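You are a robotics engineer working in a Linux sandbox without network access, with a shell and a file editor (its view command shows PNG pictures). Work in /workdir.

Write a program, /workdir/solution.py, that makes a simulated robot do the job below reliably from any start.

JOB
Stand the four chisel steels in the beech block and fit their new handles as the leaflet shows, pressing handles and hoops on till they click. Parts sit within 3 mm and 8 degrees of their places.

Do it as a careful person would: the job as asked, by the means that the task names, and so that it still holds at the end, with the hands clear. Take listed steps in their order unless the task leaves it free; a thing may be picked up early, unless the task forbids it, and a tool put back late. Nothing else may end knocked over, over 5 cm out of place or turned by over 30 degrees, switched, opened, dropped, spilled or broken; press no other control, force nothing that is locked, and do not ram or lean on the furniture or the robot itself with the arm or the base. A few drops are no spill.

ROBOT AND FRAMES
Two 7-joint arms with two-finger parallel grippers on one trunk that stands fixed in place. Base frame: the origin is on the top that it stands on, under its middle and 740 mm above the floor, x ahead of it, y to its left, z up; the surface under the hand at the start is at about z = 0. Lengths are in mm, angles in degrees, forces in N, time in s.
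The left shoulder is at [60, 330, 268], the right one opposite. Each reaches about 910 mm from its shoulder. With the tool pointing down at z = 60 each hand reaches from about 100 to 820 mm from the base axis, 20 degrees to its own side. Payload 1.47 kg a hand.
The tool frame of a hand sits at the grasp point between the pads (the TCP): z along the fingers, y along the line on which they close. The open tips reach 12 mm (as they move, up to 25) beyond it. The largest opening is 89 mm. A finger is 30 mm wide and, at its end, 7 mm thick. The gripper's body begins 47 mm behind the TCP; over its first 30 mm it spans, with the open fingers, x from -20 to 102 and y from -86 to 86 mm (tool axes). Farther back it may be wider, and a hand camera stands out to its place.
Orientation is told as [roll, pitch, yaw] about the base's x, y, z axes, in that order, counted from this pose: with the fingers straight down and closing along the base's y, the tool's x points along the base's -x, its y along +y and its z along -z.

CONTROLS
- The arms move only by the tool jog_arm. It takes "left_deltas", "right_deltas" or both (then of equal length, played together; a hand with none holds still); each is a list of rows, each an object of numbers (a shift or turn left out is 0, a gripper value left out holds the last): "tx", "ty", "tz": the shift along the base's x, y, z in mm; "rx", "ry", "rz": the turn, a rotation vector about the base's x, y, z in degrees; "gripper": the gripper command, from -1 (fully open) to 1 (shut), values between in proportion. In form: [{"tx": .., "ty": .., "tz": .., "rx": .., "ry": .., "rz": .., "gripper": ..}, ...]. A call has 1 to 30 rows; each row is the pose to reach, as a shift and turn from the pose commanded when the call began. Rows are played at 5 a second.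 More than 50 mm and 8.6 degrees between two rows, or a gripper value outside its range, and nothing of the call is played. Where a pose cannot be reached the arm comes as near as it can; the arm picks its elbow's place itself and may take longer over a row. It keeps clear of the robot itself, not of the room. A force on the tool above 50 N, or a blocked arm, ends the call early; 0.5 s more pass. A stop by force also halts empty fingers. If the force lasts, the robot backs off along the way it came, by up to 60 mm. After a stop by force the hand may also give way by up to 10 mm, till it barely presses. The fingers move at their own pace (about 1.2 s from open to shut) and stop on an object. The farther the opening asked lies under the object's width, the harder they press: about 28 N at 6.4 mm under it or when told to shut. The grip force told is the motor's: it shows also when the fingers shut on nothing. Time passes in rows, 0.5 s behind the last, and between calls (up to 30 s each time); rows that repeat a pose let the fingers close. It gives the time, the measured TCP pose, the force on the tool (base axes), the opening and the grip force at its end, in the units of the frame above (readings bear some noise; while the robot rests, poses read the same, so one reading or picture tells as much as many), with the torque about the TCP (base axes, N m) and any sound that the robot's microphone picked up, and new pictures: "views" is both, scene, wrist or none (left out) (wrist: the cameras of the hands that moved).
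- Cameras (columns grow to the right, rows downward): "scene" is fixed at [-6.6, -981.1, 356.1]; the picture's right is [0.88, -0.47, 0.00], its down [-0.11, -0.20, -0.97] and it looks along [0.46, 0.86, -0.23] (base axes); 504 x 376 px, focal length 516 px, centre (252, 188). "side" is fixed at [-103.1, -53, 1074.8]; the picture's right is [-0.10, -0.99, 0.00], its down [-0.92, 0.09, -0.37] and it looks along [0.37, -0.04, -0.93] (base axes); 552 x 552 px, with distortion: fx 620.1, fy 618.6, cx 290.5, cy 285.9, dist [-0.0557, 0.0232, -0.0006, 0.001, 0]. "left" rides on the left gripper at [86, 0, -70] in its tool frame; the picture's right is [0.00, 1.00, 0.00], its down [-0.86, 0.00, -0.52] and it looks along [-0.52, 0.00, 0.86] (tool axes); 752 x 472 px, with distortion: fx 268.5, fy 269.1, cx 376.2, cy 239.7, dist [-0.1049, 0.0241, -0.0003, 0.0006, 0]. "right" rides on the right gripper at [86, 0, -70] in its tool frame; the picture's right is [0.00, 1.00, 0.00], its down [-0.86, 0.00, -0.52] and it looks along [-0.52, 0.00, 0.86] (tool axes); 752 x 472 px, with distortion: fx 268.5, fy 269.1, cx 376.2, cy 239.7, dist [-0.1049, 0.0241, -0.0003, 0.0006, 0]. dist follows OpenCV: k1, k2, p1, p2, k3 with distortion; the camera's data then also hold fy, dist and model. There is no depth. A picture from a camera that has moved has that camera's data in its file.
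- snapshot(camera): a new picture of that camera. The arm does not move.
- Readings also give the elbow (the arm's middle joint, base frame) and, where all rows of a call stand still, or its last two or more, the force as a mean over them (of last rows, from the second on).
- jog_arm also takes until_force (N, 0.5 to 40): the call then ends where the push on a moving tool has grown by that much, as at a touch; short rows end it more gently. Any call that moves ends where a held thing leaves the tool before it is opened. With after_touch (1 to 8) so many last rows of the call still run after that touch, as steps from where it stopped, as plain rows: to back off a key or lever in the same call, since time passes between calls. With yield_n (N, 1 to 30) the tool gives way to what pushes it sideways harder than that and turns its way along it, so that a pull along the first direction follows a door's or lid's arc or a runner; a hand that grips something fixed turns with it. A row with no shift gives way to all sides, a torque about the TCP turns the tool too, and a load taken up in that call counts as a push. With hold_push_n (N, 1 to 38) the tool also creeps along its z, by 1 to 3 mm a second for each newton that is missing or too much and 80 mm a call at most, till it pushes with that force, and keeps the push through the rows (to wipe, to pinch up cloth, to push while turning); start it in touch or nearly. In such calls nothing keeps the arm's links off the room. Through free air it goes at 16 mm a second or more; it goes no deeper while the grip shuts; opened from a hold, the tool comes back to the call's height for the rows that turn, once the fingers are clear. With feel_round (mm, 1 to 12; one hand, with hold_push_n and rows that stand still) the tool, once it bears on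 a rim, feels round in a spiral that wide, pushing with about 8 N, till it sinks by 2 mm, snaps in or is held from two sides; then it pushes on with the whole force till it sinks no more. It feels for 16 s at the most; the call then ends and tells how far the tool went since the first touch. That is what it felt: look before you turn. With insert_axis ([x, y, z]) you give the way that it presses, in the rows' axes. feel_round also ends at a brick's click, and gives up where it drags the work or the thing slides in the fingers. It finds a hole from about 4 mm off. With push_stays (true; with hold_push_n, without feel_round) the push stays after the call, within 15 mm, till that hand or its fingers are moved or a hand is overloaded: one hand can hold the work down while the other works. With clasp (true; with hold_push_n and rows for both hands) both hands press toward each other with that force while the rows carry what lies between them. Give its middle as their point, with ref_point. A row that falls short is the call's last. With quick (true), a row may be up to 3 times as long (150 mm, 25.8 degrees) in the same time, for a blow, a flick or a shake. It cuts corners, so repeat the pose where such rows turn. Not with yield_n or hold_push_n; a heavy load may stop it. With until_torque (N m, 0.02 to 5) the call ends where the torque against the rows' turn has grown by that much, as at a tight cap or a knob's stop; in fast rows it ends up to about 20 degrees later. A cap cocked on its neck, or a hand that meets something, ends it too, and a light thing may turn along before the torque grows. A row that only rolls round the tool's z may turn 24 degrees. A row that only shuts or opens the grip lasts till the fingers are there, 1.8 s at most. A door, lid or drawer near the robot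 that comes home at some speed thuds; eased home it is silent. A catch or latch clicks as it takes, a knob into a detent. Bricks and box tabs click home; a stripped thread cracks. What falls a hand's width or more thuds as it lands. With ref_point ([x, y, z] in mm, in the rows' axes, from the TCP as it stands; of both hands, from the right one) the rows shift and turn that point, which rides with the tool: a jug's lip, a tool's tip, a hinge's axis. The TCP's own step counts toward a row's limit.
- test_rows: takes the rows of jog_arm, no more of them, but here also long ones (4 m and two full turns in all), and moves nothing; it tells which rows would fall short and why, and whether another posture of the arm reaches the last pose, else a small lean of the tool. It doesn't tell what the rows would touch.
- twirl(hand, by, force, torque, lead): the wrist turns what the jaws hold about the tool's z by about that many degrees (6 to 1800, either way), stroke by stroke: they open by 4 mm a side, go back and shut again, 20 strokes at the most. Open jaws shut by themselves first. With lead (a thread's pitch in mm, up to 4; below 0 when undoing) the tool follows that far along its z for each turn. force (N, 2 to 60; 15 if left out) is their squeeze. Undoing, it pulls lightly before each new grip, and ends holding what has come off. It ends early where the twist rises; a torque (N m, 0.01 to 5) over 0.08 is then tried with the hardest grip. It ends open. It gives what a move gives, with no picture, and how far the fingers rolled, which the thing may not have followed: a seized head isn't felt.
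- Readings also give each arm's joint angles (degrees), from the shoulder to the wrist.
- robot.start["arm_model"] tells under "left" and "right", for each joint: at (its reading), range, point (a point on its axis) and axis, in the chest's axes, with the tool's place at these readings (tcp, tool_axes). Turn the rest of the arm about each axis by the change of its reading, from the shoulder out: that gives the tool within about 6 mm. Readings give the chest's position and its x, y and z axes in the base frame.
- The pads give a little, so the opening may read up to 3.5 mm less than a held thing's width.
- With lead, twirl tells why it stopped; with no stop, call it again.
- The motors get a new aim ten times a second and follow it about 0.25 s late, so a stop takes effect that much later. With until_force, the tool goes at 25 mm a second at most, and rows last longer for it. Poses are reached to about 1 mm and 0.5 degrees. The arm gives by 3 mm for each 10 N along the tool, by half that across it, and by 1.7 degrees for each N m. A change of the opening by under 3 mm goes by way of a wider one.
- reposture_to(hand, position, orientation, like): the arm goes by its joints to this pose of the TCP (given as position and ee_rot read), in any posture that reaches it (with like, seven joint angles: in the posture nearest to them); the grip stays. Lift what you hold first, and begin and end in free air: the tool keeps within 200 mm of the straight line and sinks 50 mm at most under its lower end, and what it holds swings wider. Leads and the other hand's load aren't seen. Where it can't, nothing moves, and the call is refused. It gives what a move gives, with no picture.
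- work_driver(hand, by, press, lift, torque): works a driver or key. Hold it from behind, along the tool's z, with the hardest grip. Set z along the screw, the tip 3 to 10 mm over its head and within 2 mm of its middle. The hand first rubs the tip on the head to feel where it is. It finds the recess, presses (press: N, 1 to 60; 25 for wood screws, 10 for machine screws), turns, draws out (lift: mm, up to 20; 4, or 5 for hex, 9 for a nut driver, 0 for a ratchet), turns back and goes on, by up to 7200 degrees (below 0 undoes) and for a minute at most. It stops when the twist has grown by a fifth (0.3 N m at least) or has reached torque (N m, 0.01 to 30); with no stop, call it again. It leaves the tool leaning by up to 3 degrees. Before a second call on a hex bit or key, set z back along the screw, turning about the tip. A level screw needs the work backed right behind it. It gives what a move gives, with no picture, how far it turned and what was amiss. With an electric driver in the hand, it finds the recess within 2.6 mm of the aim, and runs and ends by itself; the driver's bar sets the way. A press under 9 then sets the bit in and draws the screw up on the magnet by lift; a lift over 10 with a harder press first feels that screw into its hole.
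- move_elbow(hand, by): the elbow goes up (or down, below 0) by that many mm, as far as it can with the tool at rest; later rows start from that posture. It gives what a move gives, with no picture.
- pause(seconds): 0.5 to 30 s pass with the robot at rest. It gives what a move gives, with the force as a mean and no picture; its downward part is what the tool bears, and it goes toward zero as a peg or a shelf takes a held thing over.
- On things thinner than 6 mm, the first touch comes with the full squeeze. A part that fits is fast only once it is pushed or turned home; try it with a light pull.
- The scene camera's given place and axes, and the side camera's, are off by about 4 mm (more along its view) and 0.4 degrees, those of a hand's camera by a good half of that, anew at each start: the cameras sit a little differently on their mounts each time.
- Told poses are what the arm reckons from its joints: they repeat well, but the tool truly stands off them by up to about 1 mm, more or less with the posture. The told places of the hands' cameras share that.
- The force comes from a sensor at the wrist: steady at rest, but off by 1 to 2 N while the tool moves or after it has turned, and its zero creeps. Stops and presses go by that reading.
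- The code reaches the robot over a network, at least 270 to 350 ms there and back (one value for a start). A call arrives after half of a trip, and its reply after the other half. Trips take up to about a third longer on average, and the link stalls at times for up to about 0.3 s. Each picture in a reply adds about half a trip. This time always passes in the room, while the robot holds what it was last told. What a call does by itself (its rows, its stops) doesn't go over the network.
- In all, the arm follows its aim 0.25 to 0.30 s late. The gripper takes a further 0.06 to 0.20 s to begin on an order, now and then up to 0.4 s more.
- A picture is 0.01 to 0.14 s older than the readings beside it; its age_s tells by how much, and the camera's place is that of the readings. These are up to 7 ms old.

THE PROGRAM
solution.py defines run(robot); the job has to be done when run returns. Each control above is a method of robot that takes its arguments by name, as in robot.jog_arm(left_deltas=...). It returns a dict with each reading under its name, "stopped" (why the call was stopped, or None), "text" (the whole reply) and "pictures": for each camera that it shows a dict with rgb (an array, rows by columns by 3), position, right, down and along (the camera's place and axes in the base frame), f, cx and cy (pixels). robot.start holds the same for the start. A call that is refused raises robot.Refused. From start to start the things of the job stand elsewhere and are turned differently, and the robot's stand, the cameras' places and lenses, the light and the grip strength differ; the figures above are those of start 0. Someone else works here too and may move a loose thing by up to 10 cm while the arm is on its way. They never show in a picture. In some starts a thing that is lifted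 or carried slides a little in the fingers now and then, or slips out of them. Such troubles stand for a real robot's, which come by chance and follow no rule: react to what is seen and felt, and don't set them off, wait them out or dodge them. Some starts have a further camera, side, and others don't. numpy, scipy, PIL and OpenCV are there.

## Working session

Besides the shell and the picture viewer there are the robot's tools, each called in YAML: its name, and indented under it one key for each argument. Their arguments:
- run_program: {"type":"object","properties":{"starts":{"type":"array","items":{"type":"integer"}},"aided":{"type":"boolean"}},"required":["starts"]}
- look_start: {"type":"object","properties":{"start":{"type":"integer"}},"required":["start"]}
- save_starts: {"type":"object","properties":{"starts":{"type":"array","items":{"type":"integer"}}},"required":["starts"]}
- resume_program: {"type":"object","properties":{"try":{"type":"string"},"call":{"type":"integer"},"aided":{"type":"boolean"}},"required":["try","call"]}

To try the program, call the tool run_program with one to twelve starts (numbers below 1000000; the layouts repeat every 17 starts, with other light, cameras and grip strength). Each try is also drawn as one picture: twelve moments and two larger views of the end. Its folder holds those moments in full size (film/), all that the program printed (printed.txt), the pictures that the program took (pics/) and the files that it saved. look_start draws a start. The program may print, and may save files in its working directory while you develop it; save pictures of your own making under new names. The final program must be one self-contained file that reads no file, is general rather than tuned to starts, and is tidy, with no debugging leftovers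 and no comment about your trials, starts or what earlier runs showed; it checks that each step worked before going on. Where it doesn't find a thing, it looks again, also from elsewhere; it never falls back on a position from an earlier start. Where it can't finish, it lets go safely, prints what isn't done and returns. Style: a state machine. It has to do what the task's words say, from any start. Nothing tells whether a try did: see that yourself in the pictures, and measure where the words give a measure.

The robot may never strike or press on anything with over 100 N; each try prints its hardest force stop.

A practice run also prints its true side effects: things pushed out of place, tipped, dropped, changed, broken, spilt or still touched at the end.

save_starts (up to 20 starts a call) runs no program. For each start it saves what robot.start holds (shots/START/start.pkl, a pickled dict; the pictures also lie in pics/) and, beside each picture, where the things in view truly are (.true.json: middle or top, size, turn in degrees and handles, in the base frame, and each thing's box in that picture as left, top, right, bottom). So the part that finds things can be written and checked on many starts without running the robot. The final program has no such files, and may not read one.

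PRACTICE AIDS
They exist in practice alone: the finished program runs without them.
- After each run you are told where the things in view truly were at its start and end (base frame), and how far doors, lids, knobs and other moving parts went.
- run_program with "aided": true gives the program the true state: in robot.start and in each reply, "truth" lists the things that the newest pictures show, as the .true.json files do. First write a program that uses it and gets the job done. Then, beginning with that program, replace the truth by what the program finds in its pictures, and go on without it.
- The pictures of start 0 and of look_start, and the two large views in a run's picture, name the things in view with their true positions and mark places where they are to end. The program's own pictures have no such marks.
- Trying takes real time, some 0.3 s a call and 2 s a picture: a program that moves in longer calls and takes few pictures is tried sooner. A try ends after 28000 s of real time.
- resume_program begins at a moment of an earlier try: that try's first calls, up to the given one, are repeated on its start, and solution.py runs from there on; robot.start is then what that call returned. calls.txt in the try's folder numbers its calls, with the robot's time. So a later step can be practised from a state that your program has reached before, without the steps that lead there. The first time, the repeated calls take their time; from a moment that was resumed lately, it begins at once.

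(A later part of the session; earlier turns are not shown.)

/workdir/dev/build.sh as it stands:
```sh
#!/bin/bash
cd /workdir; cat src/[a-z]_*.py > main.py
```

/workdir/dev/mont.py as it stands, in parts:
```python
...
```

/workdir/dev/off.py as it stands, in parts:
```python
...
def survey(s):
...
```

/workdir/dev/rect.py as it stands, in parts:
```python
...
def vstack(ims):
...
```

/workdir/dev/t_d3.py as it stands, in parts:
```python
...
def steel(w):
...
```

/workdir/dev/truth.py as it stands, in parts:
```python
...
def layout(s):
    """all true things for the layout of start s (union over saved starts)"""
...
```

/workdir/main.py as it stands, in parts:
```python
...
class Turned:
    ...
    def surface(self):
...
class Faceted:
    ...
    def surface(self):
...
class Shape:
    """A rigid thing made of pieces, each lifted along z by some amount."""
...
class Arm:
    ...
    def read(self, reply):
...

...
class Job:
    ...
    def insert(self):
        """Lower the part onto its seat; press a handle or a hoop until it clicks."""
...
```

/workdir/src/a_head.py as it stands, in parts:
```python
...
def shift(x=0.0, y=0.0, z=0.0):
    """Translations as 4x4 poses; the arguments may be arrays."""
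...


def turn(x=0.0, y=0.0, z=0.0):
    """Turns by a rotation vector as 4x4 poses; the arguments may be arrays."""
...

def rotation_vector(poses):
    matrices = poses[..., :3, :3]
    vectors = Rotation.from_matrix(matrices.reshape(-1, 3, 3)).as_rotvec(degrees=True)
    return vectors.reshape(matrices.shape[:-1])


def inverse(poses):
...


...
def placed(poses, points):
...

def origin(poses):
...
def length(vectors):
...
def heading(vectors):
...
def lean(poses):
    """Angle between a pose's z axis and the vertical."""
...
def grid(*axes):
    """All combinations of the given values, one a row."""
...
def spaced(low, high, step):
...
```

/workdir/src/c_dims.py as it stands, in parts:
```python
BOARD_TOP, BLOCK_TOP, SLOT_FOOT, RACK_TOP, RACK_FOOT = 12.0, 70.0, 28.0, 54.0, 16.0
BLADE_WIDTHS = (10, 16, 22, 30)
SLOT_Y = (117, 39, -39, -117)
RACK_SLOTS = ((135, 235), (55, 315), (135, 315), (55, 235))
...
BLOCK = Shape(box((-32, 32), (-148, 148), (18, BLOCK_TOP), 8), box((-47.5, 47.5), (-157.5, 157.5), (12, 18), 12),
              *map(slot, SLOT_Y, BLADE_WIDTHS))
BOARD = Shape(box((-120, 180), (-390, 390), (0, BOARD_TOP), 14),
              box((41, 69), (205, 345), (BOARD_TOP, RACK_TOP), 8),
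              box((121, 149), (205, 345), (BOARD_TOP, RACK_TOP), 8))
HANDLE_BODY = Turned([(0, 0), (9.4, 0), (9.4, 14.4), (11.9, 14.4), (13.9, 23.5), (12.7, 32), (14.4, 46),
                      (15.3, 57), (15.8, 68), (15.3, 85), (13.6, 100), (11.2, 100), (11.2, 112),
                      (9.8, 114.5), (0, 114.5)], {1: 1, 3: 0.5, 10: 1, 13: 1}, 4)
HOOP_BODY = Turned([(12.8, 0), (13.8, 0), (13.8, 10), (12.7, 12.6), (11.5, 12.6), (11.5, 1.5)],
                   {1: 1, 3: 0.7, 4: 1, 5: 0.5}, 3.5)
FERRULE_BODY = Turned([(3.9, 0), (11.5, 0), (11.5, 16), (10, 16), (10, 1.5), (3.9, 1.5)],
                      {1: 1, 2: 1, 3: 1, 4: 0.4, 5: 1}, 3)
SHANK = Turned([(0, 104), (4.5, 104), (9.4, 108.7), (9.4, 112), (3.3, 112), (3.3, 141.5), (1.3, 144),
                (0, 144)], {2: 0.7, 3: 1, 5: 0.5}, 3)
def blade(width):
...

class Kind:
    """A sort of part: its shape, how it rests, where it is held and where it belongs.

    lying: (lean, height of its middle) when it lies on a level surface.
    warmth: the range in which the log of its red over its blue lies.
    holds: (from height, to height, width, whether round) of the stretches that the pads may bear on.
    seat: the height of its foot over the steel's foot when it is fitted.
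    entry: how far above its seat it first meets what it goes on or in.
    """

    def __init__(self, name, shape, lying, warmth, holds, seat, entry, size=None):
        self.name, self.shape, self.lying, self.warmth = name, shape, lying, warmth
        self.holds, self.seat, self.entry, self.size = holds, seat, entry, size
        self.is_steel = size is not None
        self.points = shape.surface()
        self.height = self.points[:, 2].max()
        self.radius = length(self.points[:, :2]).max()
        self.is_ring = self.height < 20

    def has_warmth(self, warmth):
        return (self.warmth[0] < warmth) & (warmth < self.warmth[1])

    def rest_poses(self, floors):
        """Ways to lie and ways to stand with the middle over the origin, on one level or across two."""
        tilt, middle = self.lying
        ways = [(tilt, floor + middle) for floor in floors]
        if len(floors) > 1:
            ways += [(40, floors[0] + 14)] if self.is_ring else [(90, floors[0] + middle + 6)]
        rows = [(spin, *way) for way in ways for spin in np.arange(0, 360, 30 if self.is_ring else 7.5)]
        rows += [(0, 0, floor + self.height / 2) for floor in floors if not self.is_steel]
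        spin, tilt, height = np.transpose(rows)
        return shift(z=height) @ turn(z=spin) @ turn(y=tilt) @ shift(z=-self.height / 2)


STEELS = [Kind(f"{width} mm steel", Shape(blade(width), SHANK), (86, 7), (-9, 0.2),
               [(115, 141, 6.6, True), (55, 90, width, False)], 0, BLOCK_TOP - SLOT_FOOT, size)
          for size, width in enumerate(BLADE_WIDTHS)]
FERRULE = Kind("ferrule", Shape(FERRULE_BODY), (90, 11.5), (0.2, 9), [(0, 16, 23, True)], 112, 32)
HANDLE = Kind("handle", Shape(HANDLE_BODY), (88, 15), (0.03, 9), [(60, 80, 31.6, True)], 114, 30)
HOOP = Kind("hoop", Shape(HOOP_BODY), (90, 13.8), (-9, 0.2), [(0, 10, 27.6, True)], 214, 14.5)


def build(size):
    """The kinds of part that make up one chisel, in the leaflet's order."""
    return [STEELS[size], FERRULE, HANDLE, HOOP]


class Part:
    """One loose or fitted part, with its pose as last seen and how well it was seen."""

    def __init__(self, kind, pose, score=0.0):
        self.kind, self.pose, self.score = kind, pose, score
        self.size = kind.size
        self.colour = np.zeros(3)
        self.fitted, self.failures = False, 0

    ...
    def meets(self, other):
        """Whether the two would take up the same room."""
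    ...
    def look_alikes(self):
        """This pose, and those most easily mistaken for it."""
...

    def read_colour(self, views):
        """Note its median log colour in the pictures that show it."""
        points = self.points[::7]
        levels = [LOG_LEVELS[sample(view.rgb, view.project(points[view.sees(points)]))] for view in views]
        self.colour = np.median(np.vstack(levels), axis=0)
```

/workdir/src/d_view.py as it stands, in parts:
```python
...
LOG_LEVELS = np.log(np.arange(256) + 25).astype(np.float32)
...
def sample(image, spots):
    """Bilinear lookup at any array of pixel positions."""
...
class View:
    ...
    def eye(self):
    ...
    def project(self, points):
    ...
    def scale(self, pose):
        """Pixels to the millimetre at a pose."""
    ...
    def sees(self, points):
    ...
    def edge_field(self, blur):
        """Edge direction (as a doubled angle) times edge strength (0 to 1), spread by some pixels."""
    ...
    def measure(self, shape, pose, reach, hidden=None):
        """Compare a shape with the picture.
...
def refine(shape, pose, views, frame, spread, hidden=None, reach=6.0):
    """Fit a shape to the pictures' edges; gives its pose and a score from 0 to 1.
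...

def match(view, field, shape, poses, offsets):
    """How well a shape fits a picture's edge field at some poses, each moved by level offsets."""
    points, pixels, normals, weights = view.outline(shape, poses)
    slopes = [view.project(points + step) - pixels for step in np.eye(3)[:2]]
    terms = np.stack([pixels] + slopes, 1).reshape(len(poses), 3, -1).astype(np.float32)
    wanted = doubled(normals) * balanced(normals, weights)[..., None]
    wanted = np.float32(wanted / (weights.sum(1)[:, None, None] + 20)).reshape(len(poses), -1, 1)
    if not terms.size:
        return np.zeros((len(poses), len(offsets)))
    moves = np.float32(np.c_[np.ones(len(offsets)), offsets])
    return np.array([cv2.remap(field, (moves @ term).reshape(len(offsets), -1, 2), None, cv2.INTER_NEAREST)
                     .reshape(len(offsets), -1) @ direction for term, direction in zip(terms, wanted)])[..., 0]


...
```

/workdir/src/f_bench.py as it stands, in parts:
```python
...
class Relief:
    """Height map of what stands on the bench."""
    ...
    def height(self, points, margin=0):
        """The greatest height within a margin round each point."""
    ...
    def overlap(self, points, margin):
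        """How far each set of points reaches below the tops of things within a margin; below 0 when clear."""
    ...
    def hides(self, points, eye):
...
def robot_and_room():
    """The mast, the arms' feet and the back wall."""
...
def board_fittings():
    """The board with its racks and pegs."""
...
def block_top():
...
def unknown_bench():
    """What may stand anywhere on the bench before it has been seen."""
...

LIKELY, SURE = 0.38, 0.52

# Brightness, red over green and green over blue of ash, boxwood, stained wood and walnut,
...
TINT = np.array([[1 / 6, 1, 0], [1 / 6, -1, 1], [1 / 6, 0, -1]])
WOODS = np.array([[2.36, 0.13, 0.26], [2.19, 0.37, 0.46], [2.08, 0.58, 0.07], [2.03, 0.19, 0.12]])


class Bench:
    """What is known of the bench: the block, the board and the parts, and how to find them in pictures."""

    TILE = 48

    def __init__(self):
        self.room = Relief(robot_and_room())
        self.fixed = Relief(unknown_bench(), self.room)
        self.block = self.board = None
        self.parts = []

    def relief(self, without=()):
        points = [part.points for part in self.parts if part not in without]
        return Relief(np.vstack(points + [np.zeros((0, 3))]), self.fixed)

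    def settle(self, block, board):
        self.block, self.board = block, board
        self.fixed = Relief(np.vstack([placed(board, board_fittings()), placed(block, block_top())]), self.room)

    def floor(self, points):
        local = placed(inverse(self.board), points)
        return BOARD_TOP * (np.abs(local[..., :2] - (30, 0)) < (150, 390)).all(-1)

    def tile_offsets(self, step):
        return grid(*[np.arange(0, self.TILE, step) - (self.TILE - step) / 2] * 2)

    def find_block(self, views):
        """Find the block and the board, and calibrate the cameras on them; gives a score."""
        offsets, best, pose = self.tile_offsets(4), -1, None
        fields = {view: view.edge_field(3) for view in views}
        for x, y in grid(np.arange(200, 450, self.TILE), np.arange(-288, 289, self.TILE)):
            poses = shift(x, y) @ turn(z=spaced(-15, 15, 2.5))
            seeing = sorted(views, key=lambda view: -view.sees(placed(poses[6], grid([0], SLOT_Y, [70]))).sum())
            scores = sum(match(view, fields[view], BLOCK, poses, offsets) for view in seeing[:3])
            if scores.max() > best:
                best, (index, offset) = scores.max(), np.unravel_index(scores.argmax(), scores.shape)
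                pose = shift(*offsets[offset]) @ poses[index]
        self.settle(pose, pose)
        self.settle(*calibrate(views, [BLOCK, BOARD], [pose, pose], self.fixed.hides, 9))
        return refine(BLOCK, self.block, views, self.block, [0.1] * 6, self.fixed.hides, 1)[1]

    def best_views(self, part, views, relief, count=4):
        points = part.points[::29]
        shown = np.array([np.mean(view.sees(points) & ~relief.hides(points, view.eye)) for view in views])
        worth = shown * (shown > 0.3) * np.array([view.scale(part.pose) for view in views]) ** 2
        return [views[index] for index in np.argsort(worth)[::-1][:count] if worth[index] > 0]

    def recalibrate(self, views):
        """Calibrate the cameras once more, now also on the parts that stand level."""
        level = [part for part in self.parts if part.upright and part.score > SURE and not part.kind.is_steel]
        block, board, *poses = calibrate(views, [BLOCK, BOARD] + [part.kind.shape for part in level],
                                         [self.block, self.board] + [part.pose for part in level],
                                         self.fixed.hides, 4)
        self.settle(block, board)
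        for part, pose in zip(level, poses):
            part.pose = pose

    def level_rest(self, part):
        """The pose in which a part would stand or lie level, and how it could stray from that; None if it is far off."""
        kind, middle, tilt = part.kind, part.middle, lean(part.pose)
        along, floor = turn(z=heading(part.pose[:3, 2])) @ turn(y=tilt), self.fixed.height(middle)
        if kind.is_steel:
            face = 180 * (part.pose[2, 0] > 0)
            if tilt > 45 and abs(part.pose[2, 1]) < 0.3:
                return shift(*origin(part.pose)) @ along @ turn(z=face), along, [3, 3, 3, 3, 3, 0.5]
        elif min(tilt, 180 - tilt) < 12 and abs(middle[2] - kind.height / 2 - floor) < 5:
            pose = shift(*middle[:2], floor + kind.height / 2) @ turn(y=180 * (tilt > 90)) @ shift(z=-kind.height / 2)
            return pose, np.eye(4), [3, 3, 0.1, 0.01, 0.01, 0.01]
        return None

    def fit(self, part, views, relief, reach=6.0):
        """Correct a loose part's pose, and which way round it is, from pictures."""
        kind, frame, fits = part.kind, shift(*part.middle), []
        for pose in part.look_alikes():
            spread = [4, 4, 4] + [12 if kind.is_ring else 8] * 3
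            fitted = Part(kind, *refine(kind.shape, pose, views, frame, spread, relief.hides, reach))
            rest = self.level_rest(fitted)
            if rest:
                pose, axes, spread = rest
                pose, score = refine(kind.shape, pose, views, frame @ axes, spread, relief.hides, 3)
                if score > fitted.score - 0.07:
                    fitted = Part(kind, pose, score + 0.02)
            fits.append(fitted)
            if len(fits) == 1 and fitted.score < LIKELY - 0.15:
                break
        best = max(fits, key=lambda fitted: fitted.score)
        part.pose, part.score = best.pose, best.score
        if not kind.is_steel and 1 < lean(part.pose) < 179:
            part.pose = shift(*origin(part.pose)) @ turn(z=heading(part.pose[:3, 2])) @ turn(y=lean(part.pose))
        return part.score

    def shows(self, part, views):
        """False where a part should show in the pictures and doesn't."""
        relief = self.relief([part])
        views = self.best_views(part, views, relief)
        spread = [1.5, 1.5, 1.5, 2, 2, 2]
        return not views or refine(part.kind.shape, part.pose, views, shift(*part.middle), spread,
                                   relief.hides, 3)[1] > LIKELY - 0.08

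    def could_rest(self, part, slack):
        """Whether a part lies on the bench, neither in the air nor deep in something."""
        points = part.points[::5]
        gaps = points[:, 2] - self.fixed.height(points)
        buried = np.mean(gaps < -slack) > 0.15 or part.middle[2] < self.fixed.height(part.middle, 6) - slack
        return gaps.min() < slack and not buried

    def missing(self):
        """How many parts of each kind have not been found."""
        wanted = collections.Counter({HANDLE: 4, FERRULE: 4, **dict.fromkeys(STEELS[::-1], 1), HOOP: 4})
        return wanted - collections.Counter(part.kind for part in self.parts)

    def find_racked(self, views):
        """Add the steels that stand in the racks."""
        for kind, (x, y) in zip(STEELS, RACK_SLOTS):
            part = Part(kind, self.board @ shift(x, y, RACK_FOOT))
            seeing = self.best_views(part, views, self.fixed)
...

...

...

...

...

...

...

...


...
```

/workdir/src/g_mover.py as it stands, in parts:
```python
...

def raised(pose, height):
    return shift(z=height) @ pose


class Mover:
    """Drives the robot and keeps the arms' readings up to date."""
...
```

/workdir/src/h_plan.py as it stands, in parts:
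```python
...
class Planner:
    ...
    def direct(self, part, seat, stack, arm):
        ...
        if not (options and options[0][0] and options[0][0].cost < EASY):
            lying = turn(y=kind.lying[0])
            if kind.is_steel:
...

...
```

```bash
cd /workdir; cp -r src /tmp/src_v1; python3 - <<'E'
import re
p='src/c_dims.py'; s=open(p).read()
a=s.index('class Kind:'); b=s.index('def build(size):')
s=s[:a]+'''class Kind:
    """A sort of part: its shape, how it rests, where it is held and where it belongs.

    lying: its lean when it lies on a level surface.
    warmth: the range in which the log of its red over its blue lies.
    holds: (from height, to height, width, whether round) of the stretches that the pads may bear on.
    seat: the height of its foot over the steel's foot when it is fitted.
    entry: how far above its seat it first meets what it goes on or in.
    """

    def __init__(self, name, shape, lying, warmth, holds, seat, entry, size=None, clicks=False):
        self.name, self.shape, self.lying, self.warmth = name, shape, lying, warmth
        self.holds, self.seat, self.entry, self.size, self.clicks = holds, seat, entry, size, clicks
        self.is_steel = size is not None
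        self.points = shape.surface()
        self.height = self.points[:, 2].max()
        self.radius = length(self.points[:, :2]).max()
        self.is_ring = self.height < 20
        if self.is_ring:
            self.level, self.leaning = self.attitudes([0, 40, lying]), self.attitudes([20, 65])
        else:
            self.level = self.attitudes([lying - 7, lying, lying + 7] + [0] * (not self.is_steel))
            self.leaning = self.attitudes(lying + np.outer((-1, 1), np.arange(14, 64, 8)).ravel())

    def has_warmth(self, warmth):
        return (self.warmth[0] < warmth) & (warmth < self.warmth[1])

    def attitudes(self, tilts):
        """Poses with the middle over the origin and the lowest point at height 0, and points along their undersides."""
        poses, undersides = [], []
        for tilt in tilts:
            pose = turn(y=tilt) @ shift(z=-self.height / 2)
            pose = raised(pose, -placed(pose, self.points)[:, 2].min())
            points = placed(pose, self.points) * (1, 0, 1)
            strips = np.array_split(points[np.argsort(points[:, 0])], 12)
            spins = turn(z=np.arange(0, 360, 30 if self.is_ring else 7.5) if tilt else [0])
            poses.append(spins @ pose)
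            undersides.append(placed(spins, np.array([strip[strip[:, 2].argmin()] for strip in strips])))
        return np.concatenate(poses), np.concatenate(undersides)


STEELS = [Kind(f"{width} mm steel", Shape(blade(width), SHANK), 86, (-9, 0.2),
               [(115, 141, 6.6, True), (55, 90, width, False)], 0, BLOCK_TOP - SLOT_FOOT, size)
          for size, width in enumerate(BLADE_WIDTHS)]
FERRULE = Kind("ferrule", Shape(FERRULE_BODY), 90, (0.2, 9), [(0, 16, 23, True)], 112, 32)
HANDLE = Kind("handle", Shape(HANDLE_BODY), 88, (0.03, 9), [(60, 80, 31.6, True)], 114, 30, clicks=True)
HOOP = Kind("hoop", Shape(HOOP_BODY), 90, (-9, 0.2), [(0, 10, 27.6, True)], 214, 14.5, clicks=True)


'''+s[b:]
s=s.replace('''    def __init__(self, kind, pose, score=0.0):
        self.kind, self.pose, self.score = kind, pose, score
        self.size = kind.size''','''    def __init__(self, kind, pose, score=0.0):
        self.kind, self.pose, self.score = kind, pose, score
        self.size = kind.size''')
open(p,'w').write(s)

p='src/a_head.py'; s=open(p).read()
s=s.replace('''def rotation_vector(poses):''','''def raised(poses, height):
    return shift(z=height) @ poses


def rotation_vector(poses):''')
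open(p,'w').write(s)
p='src/g_mover.py'; s=open(p).read()
s=s.replace('''def raised(pose, height):
    return shift(z=height) @ pose


''','')
open(p,'w').write(s)

p='src/d_view.py'; s=open(p).read()
s=s.replace('''def match(view, field, shape, poses, offsets):''','''def best_fit(shape, starts, views, frame, spread, hidden=None, reach=6.0):
    """The best of the fits that begin at several poses."""
    return max((refine(shape, start, views, frame, spread, hidden, reach) for start in starts), key=lambda fit: fit[1])


def match(view, field, shape, poses, offsets):''')
open(p,'w').write(s)

p='src/f_bench.py'; s=open(p).read()
a=s.index('class Bench:')
s=s[:a]+'''TILE = 48


def tile_offsets(step):
    return grid(*[np.arange(0, TILE, step) - (TILE - step) / 2] * 2)


class Bench:
    """What is known of the block, the board, the loose parts and the chisels so far."""

    def __init__(self):
        self.room = Relief(robot_and_room())
        self.fixed = Relief(unknown_bench(), self.room)
        self.block = self.board = None
        self.parts, self.stacks = [], [[] for _ in SLOT_Y]

    def relief(self, without=(), extra=()):
        points = [part.points for part in self.parts + list(extra) if part not in without]
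        return Relief(np.vstack(points + [np.zeros((0, 3))]), self.fixed)

    def hazards(self):
        """The relief, with the missing parts wherever they could stand tall."""
        return self.relief(extra=self.homes())

    def loose(self):
        return [part for part in self.parts if not part.fitted]

    def missing(self):
        """How many parts of each kind have not been found."""
        wanted = collections.Counter({HANDLE: 4, FERRULE: 4, **dict.fromkeys(STEELS[::-1], 1), HOOP: 4})
        return wanted - collections.Counter(part.kind for part in self.parts)

    def floor(self, points):
        local = placed(inverse(self.board), points)
        return BOARD_TOP * (np.abs(local[..., :2] - (30, 0)) < (150, 390)).all(-1)

    def slot(self, size, height=BLOCK_TOP):
        return self.block @ shift(0, SLOT_Y[size], height)

    def wanted(self, size):
        """The kind of part that a chisel needs next; None when it is whole."""
        return (build(size) + [None])[len(self.stacks[size])]

    def seat(self, size):
        """Where a chisel's next part belongs, from what has last been seen of its slot or its steel."""
        stack = self.stacks[size]
        return (stack[0].pose if stack else self.slot(size, SLOT_FOOT)) @ shift(z=self.wanted(size).seat)

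    def occupant(self, size):
        """A loose part that rests on a chisel or over its slot, if there is one."""
        for part in self.loose():
            points = placed(inverse(self.slot(size)), part.points[::5])
            if ((length(points[:, :2]) < 18) & (points[:, 2] > 0)).any():
                return part
        return None

    def homes(self):
        """The missing parts as they would stand in the racks or on their seats."""
        if self.block is None:
            return []
        parts = [Part(kind, self.board @ shift(x, y, RACK_FOOT)) for kind, (x, y) in zip(STEELS, RACK_SLOTS)]
        parts += [Part(self.wanted(size), raised(self.seat(size), rise))
                  for rise in (0, 10) for size in range(4) if self.wanted(size)]
        return [part for part in parts if part.kind in self.missing()]

    def settle(self, block, board):
        """Note where the block and the board are; the chisels go with the block."""
        for part in itertools.chain(*self.stacks):
            part.pose = block @ inverse(self.block) @ part.pose
        self.block, self.board = block, board
        self.fixed = Relief(np.vstack([placed(board, board_fittings()), placed(block, block_top())]), self.room)

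    def find_block(self, views):
        """Find the block and the board, and calibrate the cameras on them; gives whether that worked."""
        offsets, best, block = tile_offsets(4), -1, None
        fields = {view: view.edge_field(3) for view in views}
        for x, y in grid(np.arange(200, 450, TILE), np.arange(-288, 289, TILE)):
            poses = shift(x, y) @ turn(z=spaced(-20, 20, 2.5))
            seeing = sorted(views, key=lambda view: -view.sees(placed(shift(x, y), grid([0], SLOT_Y, [70]))).sum())
            scores = sum(match(view, fields[view], BLOCK, poses, offsets) for view in seeing[:3])
            if scores.max() > best:
                best, (index, offset) = scores.max(), np.unravel_index(scores.argmax(), scores.shape)
                block = shift(*offsets[offset]) @ poses[index]
        hidden = Relief(placed(block, block_top())).hides
        block, score = refine(BLOCK, block, views, block, [5, 5, 1, 0.1, 0.1, 2], hidden, 9)
        if score > LIKELY:
            starts = [block] + [self.board] * (self.board is not None)
            self.settle(block, best_fit(BOARD, starts, views, block, [5, 5, 1, 0.1, 0.1, 2], hidden, 9)[0])
            self.calibrate(views, [], 9)
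        return score > LIKELY

    def calibrate(self, views, parts, reach):
        """Fit the cameras' seats together with the block, the board and some parts that stand level."""
        block, board, *poses = calibrate(views, [BLOCK, BOARD] + [part.kind.shape for part in parts],
                                         [self.block, self.board] + [part.pose for part in parts],
                                         self.fixed.hides, reach)
        self.settle(block, board)
        for part, pose in zip(parts, poses):
            part.pose = pose

    def is_in_place(self, views):
        """False where the block or the board should show in the pictures and doesn't."""
        hidden = self.relief().hides
        for shape, pose in ((BLOCK, self.block), (BOARD, self.board)):
            shown = sum(view.measure(shape, pose, 2, hidden)[-1].sum() for view in views)
            if shown > 400 and refine(shape, pose, views, pose, [1, 1, 0.3, 0.03, 0.03, 0.2], hidden, 3)[1] < LIKELY:
                return False
        return True

    def best_views(self, part, views, relief, count=4):
        points = part.points[::29]
        shown = np.array([np.mean(view.sees(points) & ~relief.hides(points, view.eye)) for view in views])
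        worth = shown * (shown > 0.3) * np.array([view.scale(part.pose) for view in views]) ** 2
        return [views[index] for index in np.argsort(worth)[::-1][:count] if worth[index] > 0]

    def level_rest(self, kind, pose):
        """The level pose that a part is near, and axes and spreads for its errors there; None if it is far from level."""
        middle, tilt = Part(kind, pose).middle, lean(pose)
        along, floor = turn(z=heading(pose[:3, 2])) @ turn(y=tilt), self.fixed.height(middle)
        if kind.is_steel:
            if tilt > 45 and abs(pose[2, 1]) < 0.3:
                return shift(*origin(pose)) @ along @ turn(z=180 * (pose[2, 0] > 0)), along, [3, 3, 3, 3, 3, 0.5]
        elif min(tilt, 180 - tilt) < 12 and abs(middle[2] - kind.height / 2 - floor) < 5:
            pose = shift(*middle[:2], floor + kind.height / 2) @ turn(y=180 * (tilt > 90)) @ shift(z=-kind.height / 2)
            return pose, np.eye(4), [3, 3, 0.1, 0.01, 0.01, 0.01]
        return None

    def fit(self, part, views, relief, reach=6.0):
        """Correct a loose part's pose, and which way round it is, from pictures; gives its score."""
        kind, frame, fits = part.kind, shift(*part.middle), []
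        for start in part.look_alikes():
            spread = [4, 4, 4] + [12 if kind.is_ring else 8] * 3
            pose, score = refine(kind.shape, start, views, frame, spread, relief.hides, reach)
            fits.append((score - 0.05, score, pose))
            if len(fits) == 1 and score < LIKELY - 0.15:
                break
            for pose, axes, spread in filter(None, (self.level_rest(kind, start), self.level_rest(kind, pose))):
                pose, score = refine(kind.shape, pose, views, frame @ axes, spread, relief.hides, 3)
                fits.append((score + 0.02, score + 0.02, pose))
        _, part.score, part.pose = max(fits, key=lambda fit: fit[0])
        if kind.is_steel:
            shank = refine(Shape(SHANK), part.pose, views, part.pose, [0.2] * 6, relief.hides, 1)[1]
            part.score = min(part.score, shank + SHANK_ALLOWANCE)
        elif 1 < lean(part.pose) < 179:
            part.pose = shift(*origin(part.pose)) @ turn(z=heading(part.pose[:3, 2])) @ turn(y=lean(part.pose))
        return part.score

    def confirm(self, part, views):
        """Whether the pictures show a part about where it was; if so, its pose is brought up to date."""
        relief, seen = self.relief([part]), Part(part.kind, part.pose)
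        views = self.best_views(part, views, relief)
        if views and self.fit(seen, views, relief) > LIKELY - 0.15 and length(seen.middle - part.middle) > 3:
            self.fit(seen, views, relief)
        if seen.score > LIKELY:
            part.pose, part.score = seen.pose, seen.score
        return seen.score > LIKELY

    def shows(self, part, views):
        """False where a part should show in the pictures and doesn't."""
        relief = self.relief([part])
        views = self.best_views(part, views, relief)
        spread = [1.5, 1.5, 1.5, 2, 2, 2]
        return not views or refine(part.kind.shape, part.pose, views, shift(*part.middle), spread,
                                   relief.hides, 3)[1] > LIKELY - 0.08

    def review(self, views, area):
        """Forget the loose parts of an area that are gone, and look there for all that are missing."""
        for part in self.loose():
            inside = ((area[:, 0] < part.middle[:2]) & (part.middle[:2] < area[:, 1])).all()
            if inside and (part.score < SURE or not self.shows(part, views) and not self.confirm(part, views)):
                self.parts.remove(part)
        if self.missing():
            Search(self, views, area).run()
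            self.sort_handles()

    def sort_handles(self):
        """Tell by their colours which chisel each loose handle belongs on."""
        handles = [part for part in self.parts if part.kind is HANDLE]

        def misfit(sizes):
            errors = np.array([part.colour for part in handles]) @ TINT - WOODS[list(sizes)]
            taken = any(part.fitted and part.size != size for part, size in zip(handles, sizes))
            return np.square(errors - errors.sum(0) / (len(handles) + 2)).sum() + 100 * taken

        if handles:
            for part, size in zip(handles, min(itertools.permutations(range(4), len(handles)), key=misfit)):
                part.size = size


def distinct(parts, distance, angle=180):
    """The parts by falling score, without those that lie near a better one and lean like it."""
    parts = sorted(parts, key=lambda part: -part.score)
    middles, leans = np.array([part.middle for part in parts]), np.array([lean(part.pose) for part in parts])
    kept = []
    for index, middle in enumerate(middles):
        if ((length(middles[kept] - middle) > distance) | (np.abs(leans[kept] - leans[index]) > angle)).all():
            kept.append(index)
    return [parts[index] for index in kept]


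class Search:
    """A search for the missing parts through some pictures of an area, tile by tile."""

    def __init__(self, bench, views, area):
        self.bench, self.views = bench, views
        self.axes = [np.arange(low, high + TILE, TILE) for low, high in area]
        self.tiles = grid(*self.axes)
        self.relief, self.fields = bench.relief(), {}

    def run(self):
        """Look in the racks and on the seats, then on the ground, then on and against other things."""
        bench = self.bench
        for shape, pose in [(BLOCK, bench.block), (BOARD, bench.board)]:
            self.explain(shape, pose)
        for part in bench.parts:
            self.explain(part.kind.shape, part.pose)
        for part in bench.homes():
            home = part.middle
            if self.is_there(part, 1) and length(part.middle - home) < 9:
                self.add(part)
        self.read_edges()
        glances = [self.glance(tile, 8) for tile in self.tiles]
        edges, warmth = (self.smoothed([glance[item] for glance in glances], size) for item, size in ((2, 13), (3, 5)))
        for kind, count in bench.missing().items():
            self.read_edges()
            cells = grid(range(16), range(16)).sum(1) % (1 if kind.is_ring else 2) == 0
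            promising = cells & (edges > (0.11 if kind.is_steel else 0.2)) & kind.has_warmth(warmth)
            found = self.best_of([hit for tile, glance, spots in zip(self.tiles, glances, promising) if spots.any()
                                  for hit in self.scan(kind, self.rests(tile, kind.level, 0, BOARD_TOP), glance, spots)],
                                 count, [])
            if sum(part.score > SURE for part in found) < count:
                found = self.best_of([hit for tile in self.tiles for hit in self.scan_aloft(kind, tile, cells)],
                                     count, found)
            for part in distinct(found, 9):
                self.add(part)
        for view in self.views:
            view.unexplained[:] = 1

    def explain(self, shape, pose):
        for view in self.views:
            view.explain(shape, pose, self.bench.fixed.hides)

    def read_edges(self):
        self.relief = self.bench.relief()
        for view in self.views:
            self.fields[view] = view.edge_field(1.5)

    def add(self, part):
        if part.kind in self.bench.missing() and not any(part.meets(other) for other in self.bench.loose()):
            self.bench.parts.append(part)
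            self.explain(part.kind.shape, part.pose)

    def glance(self, tile, height):
        """The views that show a tile best at some height, their weights, and the edges and warmth they show there."""
        fixed = self.bench.fixed
        spots = np.c_[tile + tile_offsets(3), np.zeros(256)]
        spots[:, 2] = np.maximum(self.bench.floor(spots) + height, fixed.height(spots) + 8)
        weights = np.array([view.sees(spots) * (300 / length(spots - view.eye)) ** 4 for view in self.views])
        order = np.argsort(-weights.mean(1))[:6]
        weights = np.array([weights[index] * ~fixed.hides(spots, self.views[index].eye) for index in order])
        best = np.argsort(-weights.mean(1))[:4]
        views, weights = [self.views[index] for index in order[best]], weights[best]
        weights *= (spots[:, 2] < height + 45) / (weights.sum(0) + 0.1)
        edges, warmth = 0, 0
        for view, weight in zip(views, weights):
            pixels = view.project(spots)
            levels = LOG_LEVELS[sample(view.rgb, pixels)]
            edges += weight * length(sample(self.fields[view], pixels))
            warmth += weight * (levels[:, 0] - levels[:, 2])
        return views, weights, edges, warmth

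    def smoothed(self, values, size):
        """Values of the cells of all tiles, each averaged with its neighbours."""
        rows, columns = map(len, self.axes)
        image = np.reshape(values, (rows, columns, 16, 16)).swapaxes(1, 2).reshape(16 * rows, 16 * columns)
        return cv2.blur(image, (size, size)).reshape(rows, 16, columns, 16).swapaxes(1, 2).reshape(-1, 256)

    def rests(self, tile, attitudes, *floors):
        """Those attitudes, set on some floors, in which a part would be borne at both ends somewhere on a tile."""
        lifts = shift(*tile, floors)[:, None]
        poses, undersides = (lifts @ attitudes[0]).reshape(-1, 4, 4), placed(lifts, attitudes[1])
        points = undersides.reshape(len(poses), 1, -1, 3) + np.c_[tile_offsets(12), np.zeros(16)][:, None]
        touch = points[..., 2] < self.relief.height(points, 6) + 5
        buried = (points[..., 2] < self.relief.height(points) - 8).sum(-1) > 2
        return poses[(touch[..., :5].any(-1) & touch[..., -5:].any(-1) & ~buried).any(1)]

    def scan(self, kind, poses, glance, cells):
        """The best matches of a kind, at some poses, in some cells of a tile."""
        offsets = tile_offsets(3)[cells]
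        scores = np.zeros((len(poses), len(offsets)))
        for view, weight in zip(glance[0], glance[1][:, cells]):
            if weight.max() > 0.12 and len(poses):
                scores += weight * match(view, self.fields[view], kind.shape, poses, offsets)
        hits = []
        for group in (lean(poses) < 1, lean(poses) > 1):
            if group.any():
                alike = scores * group[:, None]
                hits += [Part(kind, shift(*offsets[cell]) @ poses[alike[:, cell].argmax()], alike[:, cell].max())
                         for cell in np.argsort(-alike.max(0))[:24]]
        return distinct(hits, 9, 30)

    def scan_aloft(self, kind, tile, cells):
        """The best matches of a kind on top of the block or a rack, or leaning on anything, in a tile."""
        poses = np.concatenate([self.rests(tile, kind.level, RACK_TOP, BLOCK_TOP),
                                self.rests(tile, kind.leaning, 0, BOARD_TOP)])
        return self.scan(kind, poses, self.glance(tile, 35), cells) if len(poses) else []

    def could_rest(self, part, slack):
        """Whether a part lies on something, neither in the air nor deep in the bench's fittings."""
        points, fixed = part.points[::5], self.bench.fixed
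        buried = np.mean(points[:, 2] < fixed.height(points) - slack) > 0.15
        return self.relief.overlap(points, 0) > -slack and not buried and part.middle[2] > fixed.height(part.middle) - slack

    def is_there(self, part, least_views):
        """Fit a part closely, and tell whether its outline and its colour are right."""
        seeing = self.bench.best_views(part, self.views, self.relief)
        if len(seeing) < least_views or self.bench.fit(part, seeing, self.relief) < LIKELY:
            return False
        part.read_colour(seeing)
        return part.kind.has_warmth(part.colour[0] - part.colour[2])

    def best_of(self, hits, count, found):
        """The parts found so far and those among the likeliest hits, until there are enough sure ones."""
        tries = 0
        for part in distinct(hits, 9, 30):
            sure = [other for other in found if other.score > SURE]
            if tries == 44 or len(sure) >= count:
                break
            if self.could_rest(part, 8) and not any(part.meets(other) for other in self.bench.parts + sure):
                tries += 1
                if self.is_there(part, 2) and self.could_rest(part, 5):
                    found = distinct(found + [part], 9)
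        return found
'''
s=s.replace("LIKELY, SURE = 0.38, 0.52\n","LIKELY, SURE, SHANK_ALLOWANCE = 0.38, 0.52, 1.0\n").replace("[2.03, 0.19, 0.12]])\n\n\nTILE","[2.03, 0.19, 0.12]])\n\nTILE")
open(p,'w').write(s)
E
sed -i 's/kind.lying\[0\]/kind.lying/g' src/h_plan.py; bash dev/build.sh
cat > dev/t_find.py <<'E'
from off import *
import resource
AREA=np.array([[0,576],[-576,576]])
for s in map(int,sys.argv[1:]):
    t=time.process_time(); arms,V=survey(s); B=Bench(); ok=B.find_block(V); L=layout(s); t1=time.process_time()
    B.review(V,AREA); B.calibrate(V,[p for p in B.parts if p.upright and p.score>SURE and not p.kind.is_steel],4); P=B.parts
    line=[s,ok,B.is_in_place(V[:4]),'%.0f+%.0fs'%(t1-t,time.process_time()-t1)]
    for kinds,nm in (([HANDLE],'handle'),([FERRULE],'ferrule'),(STEELS,'chisel'),([HOOP],'hoop')):
        T=[x for x in L if nm in x['name']]; C=np.array([x['centre'] for x in T]); o=[]; hit=set(); lo=1
        for p in [p for p in P if p.kind in kinds]:
            d=length(C-p.middle); j=d.argmin()
            if d[j]<12:
                hit.add(j); lo=min(lo,p.score)
                if d[j]>3 or abs(lean(p.pose)-T[j]['tilt'])>4: o.append('(d%d %d/%d)'%(d[j],lean(p.pose),T[j]['tilt']))
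            else: o.append('FALSE%.2f@%d,%d,%d'%(p.score,*p.middle))
        line+=['|',nm[:3],'%.2f'%lo,*o,*['MISS%s'%T[j]['centre'] for j in range(len(T)) if j not in hit]]
    rel=B.fixed
    line+=['sh']+['%.2f'%refine(Shape(SHANK),p.pose,B.best_views(p,V,rel),p.pose,[.2]*6,rel.hides,1)[1] for p in P if p.kind.is_steel]
    print(*line,resource.getrusage(0).ru_maxrss//1024,flush=True); pickle.dump((B.block,B.board,[(p.kind.name,p.pose,p.score,p.colour) for p in B.parts],{k:a.mount for k,a in arms.items()}),open(f'/workdir/dev/found{s}.pkl','wb'))
E
cd dev; export OMP_NUM_THREADS=1 OPENBLAS_NUM_THREADS=1; (python3 t_find.py 34 35 36 37 38 39 40 41 42 > /tmp/f1.txt 2>&1 &  python3 t_find.py 43 44 45 46 47 48 49 50 > /tmp/f2.txt 2>&1; wait); cat /tmp/f1.txt /tmp/f2.txt
```

```text
Still running in the background as job /tmp/bash_jobs.1000/bc181a185f3d (pid 4506).
```

```bash
cat /tmp/f1.txt /tmp/f2.txt; ps aux | grep t_find | head; free -m
```

```text
34 True True 3+170s | han 0.57 | fer 0.58 | chi 0.46 MISS[469.0, 135.0, 88.0] MISS[469.0, 215.0, 88.0] | hoo 0.57 (d3 40/40) sh 0.52 0.49 251
35 True True 3+119s | han 0.52 | fer 0.63 | chi 0.60 FALSE0.39@490,138,23 MISS[419.0, 465.0, 88.0] | hoo 0.73 sh 0.70 0.72 0.61 0.31 267
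36 True True 3+250s | han 0.57 | fer 0.72 | chi 0.63 FALSE0.41@536,156,20 FALSE0.43@501,279,15 FALSE0.41@549,77,30 MISS[389.0, 315.0, 88.0] MISS[469.0, 235.0, 88.0] MISS[469.0, 315.0, 88.0] | hoo 0.55 sh 0.62 0.29 0.15 0.33 267
37 True True 3+216s | han 0.47 (d3 0/0) (d3 0/0) (d3 0/0) (d4 0/0) | fer 0.62 (d3 0/0) (d3 0/0) (d3 0/0) (d3 38/39) | chi 0.62 (d3 1/1) (d4 86/89) FALSE0.41@487,309,15 MISS[469.0, 235.0, 88.0] MISS[469.0, 315.0, 88.0] | hoo 0.49 (d3 0/0) (d3 0/0) (d3 1/0) sh 0.73 0.57 0.16 267
38 True True 3+178s | han 0.60 (d3 0/0) (d3 0/0) (d3 0/0) (d3 0/0) | fer 0.70 (d3 0/0) (d3 0/0) (d4 0/0) (d3 0/0) | chi 0.59 (d3 0/1) (d3 86/86) FALSE0.45@492,308,26 MISS[469.0, 235.0, 88.0] MISS[469.0, 315.0, 88.0] | hoo 0.55 (d4 0/0) (d3 0/0) (d4 0/0) (d4 44/43) sh 0.68 0.51 0.16 267
43 True True 3+31s | han 0.60 | fer 0.51 | chi 0.48 | hoo 0.66 sh 0.62 0.56 0.55 0.44 203
44 True True 3+188s | han 0.64 | fer 0.67 | chi 0.53 FALSE0.42@549,-103,27 MISS[471.0, 135.0, 88.0] MISS[471.0, 215.0, 88.0] | hoo 0.68 sh 0.64 0.48 0.28 262
45 True True 3+234s | han 0.59 | fer 0.61 | chi 0.59 MISS[339.0, 315.0, 88.0] MISS[419.0, 235.0, 88.0] MISS[419.0, 315.0, 88.0] | hoo 0.64 sh 0.47 262
46 True True 3+192s | han 0.62 (d3 0/0) MISS[226.0, 79.0, 69.0] | fer 0.58 (d4 3/0) (d3 4/0) (d4 0/0) (d4 0/0) | chi 0.51 (d4 0/1) (d8 89/86) FALSE0.40@547,157,22 MISS[469.0, 335.0, 88.0] MISS[469.0, 415.0, 88.0] | hoo 0.55 (d3 0/0) (d4 25/0) (d4 32/33) (d3 24/0) sh 0.58 0.45 0.22 262
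47 True True 3+189s | han 0.56 | fer 0.60 | chi 0.61 MISS[389.0, 415.0, 88.0] MISS[469.0, 415.0, 88.0] | hoo 0.56 (d3 0/0) (d4 24/0) (d3 41/40) sh 0.69 0.50 262
agent     4646  0.0  0.0   4320  2700 ?        S    03:38   0:00 grep t_find
               total        used        free      shared  buff/cache   available
Mem:            3984         704        3182          13         319        3280
Swap:              0           0           0
```

```bash
cd /workdir; kill -- -$(cat /tmp/bash_jobs.1000/bc181a185f3d/pid); python3 - <<'E'
p='src/f_bench.py'; s=open(p).read()
s=s.replace('''        block, score = refine(BLOCK, block, views, block, [5, 5, 1, 0.1, 0.1, 2], hidden, 9)
''','''        spread = [5, 5, 0.01, 0.001, 0.001, 2]
        block, score = refine(BLOCK, block, views, block, spread, hidden, 9)
''').replace("best_fit(BOARD, starts, views, block, [5, 5, 1, 0.1, 0.1, 2], hidden, 9)[0])","best_fit(BOARD, starts, views, block, spread, hidden, 9)[0])")
s=s.replace("        if score > LIKELY:\n            starts","        if score > LIKELY - 0.1:\n            starts").replace("            self.calibrate(views, [], 9)\n        return score > LIKELY\n","            self.calibrate(views, [], 9)\n        return score > LIKELY - 0.1\n")
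s=s.replace("part.read_colour(seeing)","part.read_colour(seeing, self.relief.hides)")
open(p,'w').write(s)
p='src/c_dims.py'; s=open(p).read()
a=s.index("    def read_colour")
s=s[:a]+'''    def read_colour(self, views, hidden):
        """Note its median log colour in the pictures that show it."""
        points = self.points[::7]
        levels = [LOG_LEVELS[sample(view.rgb, view.project(points))][view.sees(points) & ~hidden(points, view.eye)]
                  for view in views]
        self.colour = np.median(np.vstack(levels + [np.zeros(3)]), axis=0)
'''
open(p,'w').write(s)
E
bash dev/build.sh; cat > /tmp/t4.py <<'E'
import sys; sys.path.insert(0,'/workdir/dev')
from off import *
s=36; arms,V=survey(s); B=Bench(); B.find_block(V); print(origin(B.block))
S=Search(B,V,np.array([[0,576],[-576,576]]))
S.explain(BLOCK,B.block); S.explain(BOARD,B.board)
for p in B.homes()[:8]:
    h=p.middle; ok=S.is_there(p,1); print(p.kind.name,ok,'%.2f'%p.score,p.middle-h,p.colour[0]-p.colour[2])
S.read_edges()
for kind in (STEELS[0],HANDLE,HOOP):
    t=time.time(); n=np.array([[len(S.rests(t_,kind.level,RACK_TOP,BLOCK_TOP)),len(S.rests(t_,kind.leaning,0,BOARD_TOP)),len(S.rests(t_,kind.level,0,BOARD_TOP))] for t_ in S.tiles]); print(kind.name,n.sum(0),time.time()-t)
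    if kind is STEELS[0]: print((n[:,1].reshape(13,25)//10))
E
cd dev; OMP_NUM_THREADS=1 python3 /tmp/t4.py
```

```text
[335.51   0.28   0.11]
10 mm steel False 0.59 [-1.5  -0.27  0.61] 0.22544002532958984
16 mm steel True 0.63 [-1.14 -0.38  0.8 ] 0.18232154846191406
22 mm steel True 0.57 [-1.13 -0.19  0.26] 0.16532373428344727
30 mm steel False 0.12 [ 0.38  0.37 -0.28] 0.0
10 mm steel False 0.05 [0.94 0.19 0.32] 0.0
16 mm steel False 0.04 [ 0.87  0.69 -0.02] 0.0
22 mm steel False 0.08 [ 0.1  -0.94 -0.06] 0.0
30 mm steel False 0.06 [0.18 0.7  0.58] 0.0
10 mm steel [ 4640 52691 35637] 6.213661193847656
[[ 0  0  0  4 49 61 49 11  0  0 12 64  0 64 12  0  0 11 49 61 49  4  0  0  0]
 [ 0  0  0 12 56  0 50 22  0  0  8 49  0 49  8  0  0 22 50  0 56 12  0  0  0]
 [ 0  0  0  9 63 47 63 18  0  0  2 49 32 49  2  0  0 18 63 47 63  9  0  0  0]
 [ 0  0  0  0 18 30 23  2  0  0  0  2  4  2  0  0  0  2 23 31 18  0  0  0  0]
 [ 0  0  0  0  2  2  2  2  2  2  2  2  2  2  2  2  2  3  2  2  2  0  0  0  0]
 [ 0  0  0  0  3  3  7  7  2  7  7  7  7  7  7  7  4 16 16  5  3  0  0  0  0]
 [ 0  0  0  0  2  2  5  5 15 87 54 53 53 53 54 87 17 10 10  5  2  0  0  0  0]
 [ 0  0  0  0  2  8  9 11 25 68  3  3  3  3  3 68 38 27 27 22  7  0  0  0  0]
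 [ 0  0  0  0  4 67 31 67 23 86 51 51 51 51 51 89 76 49 46 68 15  0  0  0  0]
 [ 0  0  0  0  4 24 22 27  8  6  6  6  6  6  6 13 71 69 63 79 17  0  0  0  0]
 [ 0  0  0  0  5 68 31 68 10  2  2  2  2  2  2  9 69 51 45 66 15  0  0  0  0]
 [ 0  0  0  0  3  5  4 20 35 32 31 32 32 32 32 33 45 48 20 12  6  0  0  0  0]
 [ 0  0  0  0  0  0  0 38 65 28 26 26 27 27 27 28 36 81 14  0  0  0  0  0  0]]
handle [ 5236 58830 46118] 6.542341947555542
hoop [1054 6013 6015] 0.4747908115386963
```

```bash
cd /workdir; python3 - <<'E'
p='src/c_dims.py'; s=open(p).read()
s=s.replace('''            strips = np.array_split(points[np.argsort(points[:, 0])], 12)
''','''            index = np.digitize(points[:, 0], np.linspace(points[:, 0].min(), points[:, 0].max(), 13)[1:-1])
            strips = [points[index == k] for k in range(12)]
''')
s=s.replace("86, (-9, 0.2),","86, (-9, 0.3),")
open(p,'w').write(s)
p='src/f_bench.py'; s=open(p).read()
s=s.replace("touch[..., :5].any(-1) & touch[..., -5:].any(-1)","touch[..., :4].any(-1) & touch[..., -4:].any(-1)")
s=s.replace("SHANK_ALLOWANCE = 0.38, 0.52, 1.0","SHANK_ALLOWANCE = 0.38, 0.52, 0.05")
s=s.replace("        return part.kind.has_warmth(part.colour[0] - part.colour[2])","        return part.kind.has_warmth(part.colour[0] - part.colour[2]) or part.kind.is_steel and part.upright")
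s=s.replace('''    def review(self, views, area):''','''    def review(self, views, area, aloft):''')
s=s.replace('''            if inside and (part.score < SURE or not self.shows(part, views) and not self.confirm(part, views)):
''','''            doubtful = part.failures and part.score < SURE
            if inside and (doubtful or not self.shows(part, views) and not self.confirm(part, views)):
''')
s=s.replace("Search(self, views, area).run()","Search(self, views, area).run(aloft)")
s=s.replace('''    def run(self):
        """Look in the racks and on the seats, then on the ground, then on and against other things."""''','''    def run(self, aloft):
        """Look in the racks and on the seats, then on the ground, and with aloft also on and against other things."""''')
s=s.replace("            if sum(part.score > SURE for part in found) < count:","            if aloft and sum(part.score > SURE for part in found) < count:")
s=s.replace('''                                self.rests(tile, kind.leaning, 0, BOARD_TOP)])''','''                                self.rests(tile, kind.leaning, self.bench.floor(np.r_[tile, 0][None])[0])])''')
open(p,'w').write(s)
E
bash dev/build.sh; sed -i 's/B.review(V,AREA)/B.review(V,AREA,False)/' dev/t_find.py
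cd dev; export OMP_NUM_THREADS=1 OPENBLAS_NUM_THREADS=1; (timeout 500 python3 t_find.py 34 35 36 37 38 39 40 41 42 > /tmp/f1.txt 2>&1 &  timeout 500 python3 t_find.py 43 44 45 46 47 48 49 50 > /tmp/f2.txt 2>&1; wait); cat /tmp/f1.txt /tmp/f2.txt
```

```text
Traceback (most recent call last):
  File "/workdir/dev/t_find.py", line 1, in <module>
    from off import *
  File "/workdir/dev/off.py", line 5, in <module>
    import main as M
  File "/workdir/main.py", line 310, in <module>
    HOOP = Kind("hoop", Shape(HOOP_BODY), 90, (-9, 0.2), [(0, 10, 27.6, True)], 214, 14.5, clicks=True)
  File "/workdir/main.py", line 282, in __init__
    self.level, self.leaning = self.attitudes([0, 40, lying]), self.attitudes([20, 65])
                               ~~~~~~~~~~~~~~^^^^^^^^^^^^^^^^
  File "/workdir/main.py", line 301, in attitudes
    undersides.append(placed(spins, np.array([strip[strip[:, 2].argmin()] for strip in strips])))
                                                    ~~~~~~~~~~~~~~~~~~^^
ValueError: attempt to get argmin of an empty sequence
Traceback (most recent call last):
  File "/workdir/dev/t_find.py", line 1, in <module>
    from off import *
  File "/workdir/dev/off.py", line 5, in <module>
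    import main as M
  File "/workdir/main.py", line 310, in <module>
    HOOP = Kind("hoop", Shape(HOOP_BODY), 90, (-9, 0.2), [(0, 10, 27.6, True)], 214, 14.5, clicks=True)
  File "/workdir/main.py", line 282, in __init__
    self.level, self.leaning = self.attitudes([0, 40, lying]), self.attitudes([20, 65])
                               ~~~~~~~~~~~~~~^^^^^^^^^^^^^^^^
  File "/workdir/main.py", line 301, in attitudes
    undersides.append(placed(spins, np.array([strip[strip[:, 2].argmin()] for strip in strips])))
                                                    ~~~~~~~~~~~~~~~~~~^^
ValueError: attempt to get argmin of an empty sequence
```

```bash
cd /workdir; python3 - <<'E'
p='src/c_dims.py'; s=open(p).read()
s=s.replace('''            index = np.digitize(points[:, 0], np.linspace(points[:, 0].min(), points[:, 0].max(), 13)[1:-1])
            strips = [points[index == k] for k in range(12)]
''','''            stations = np.linspace(points[:, 0].min(), points[:, 0].max(), 12)[:, None]
            lowest = (points[:, 2] + 3 * np.abs(points[:, 0] - stations)).argmin(1)
''').replace("placed(spins, np.array([strip[strip[:, 2].argmin()] for strip in strips]))","placed(spins, points[lowest])")
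open(p,'w').write(s)
E
bash dev/build.sh
cd dev; export OMP_NUM_THREADS=1 OPENBLAS_NUM_THREADS=1; (timeout 500 python3 t_find.py 34 35 36 37 38 39 40 41 42 > /tmp/f1.txt 2>&1 &  timeout 500 python3 t_find.py 43 44 45 46 47 48 49 50 > /tmp/f2.txt 2>&1; wait); cat /tmp/f1.txt /tmp/f2.txt
```

```text
34 True True 3+23s | han 0.55 | fer 0.59 | chi 0.45 | hoo 0.56 (d3 40/40) sh 0.50 0.51 0.48 0.48 203
35 True True 3+23s | han 0.55 | fer 0.67 | chi 0.59 | hoo 0.73 sh 0.70 0.71 0.72 0.61 206
36 True True 3+27s | han 0.58 | fer 0.73 | chi 0.57 | hoo 0.58 sh 0.65 0.71 0.63 0.61 209
37 True True 3+24s | han 0.48 | fer 0.62 | chi 0.61 | hoo 0.61 (d1 0/180) sh 0.70 0.75 0.69 0.57 209
38 True True 3+23s | han 0.62 | fer 0.74 | chi 0.53 | hoo 0.55 sh 0.67 0.68 0.67 0.51 214
39 True True 3+24s | han 0.39 | fer 0.57 | chi 0.52 | hoo 0.56 (d0 179/0) sh 0.63 0.66 0.61 0.59 214
40 True True 3+23s | han 0.65 | fer 0.77 | chi 0.61 | hoo 0.76 (d0 0/180) sh 0.72 0.74 0.71 0.64 214
41 True True 3+36s | han 0.61 | fer 0.56 | chi 0.49 | hoo 0.61 sh 0.68 0.64 0.64 0.44 214
42 True True 3+22s | han 0.71 | fer 0.76 | chi 0.54 | hoo 0.59 sh 0.69 0.71 0.68 0.49 214
43 True True 3+38s | han 0.61 | fer 0.51 | chi 0.50 | hoo 0.67 sh 0.65 0.62 0.60 0.45 205
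44 True True 3+30s | han 0.66 | fer 0.67 | chi 0.52 | hoo 0.68 sh 0.60 0.63 0.59 0.48 209
45 True True 3+23s | han 0.61 | fer 0.61 | chi 0.50 | hoo 0.66 sh 0.61 0.60 0.61 0.47 209
46 True True 3+21s | han 0.59 | fer 0.67 | chi 0.58 | hoo 0.61 sh 0.65 0.68 0.62 0.61 210
47 True True 3+22s | han 0.60 | fer 0.61 | chi 0.56 | hoo 0.53 sh 0.69 0.67 0.68 0.50 210
48 True True 3+21s | han 0.62 | fer 0.54 | chi 0.50 | hoo 0.67 sh 0.63 0.66 0.56 0.59 210
49 True True 3+22s | han 0.62 | fer 0.72 | chi 0.60 | hoo 0.68 sh 0.72 0.73 0.72 0.60 210
50 True True 3+22s | han 0.59 | fer 0.71 | chi 0.55 | hoo 0.64 sh 0.66 0.71 0.67 0.63 210
```

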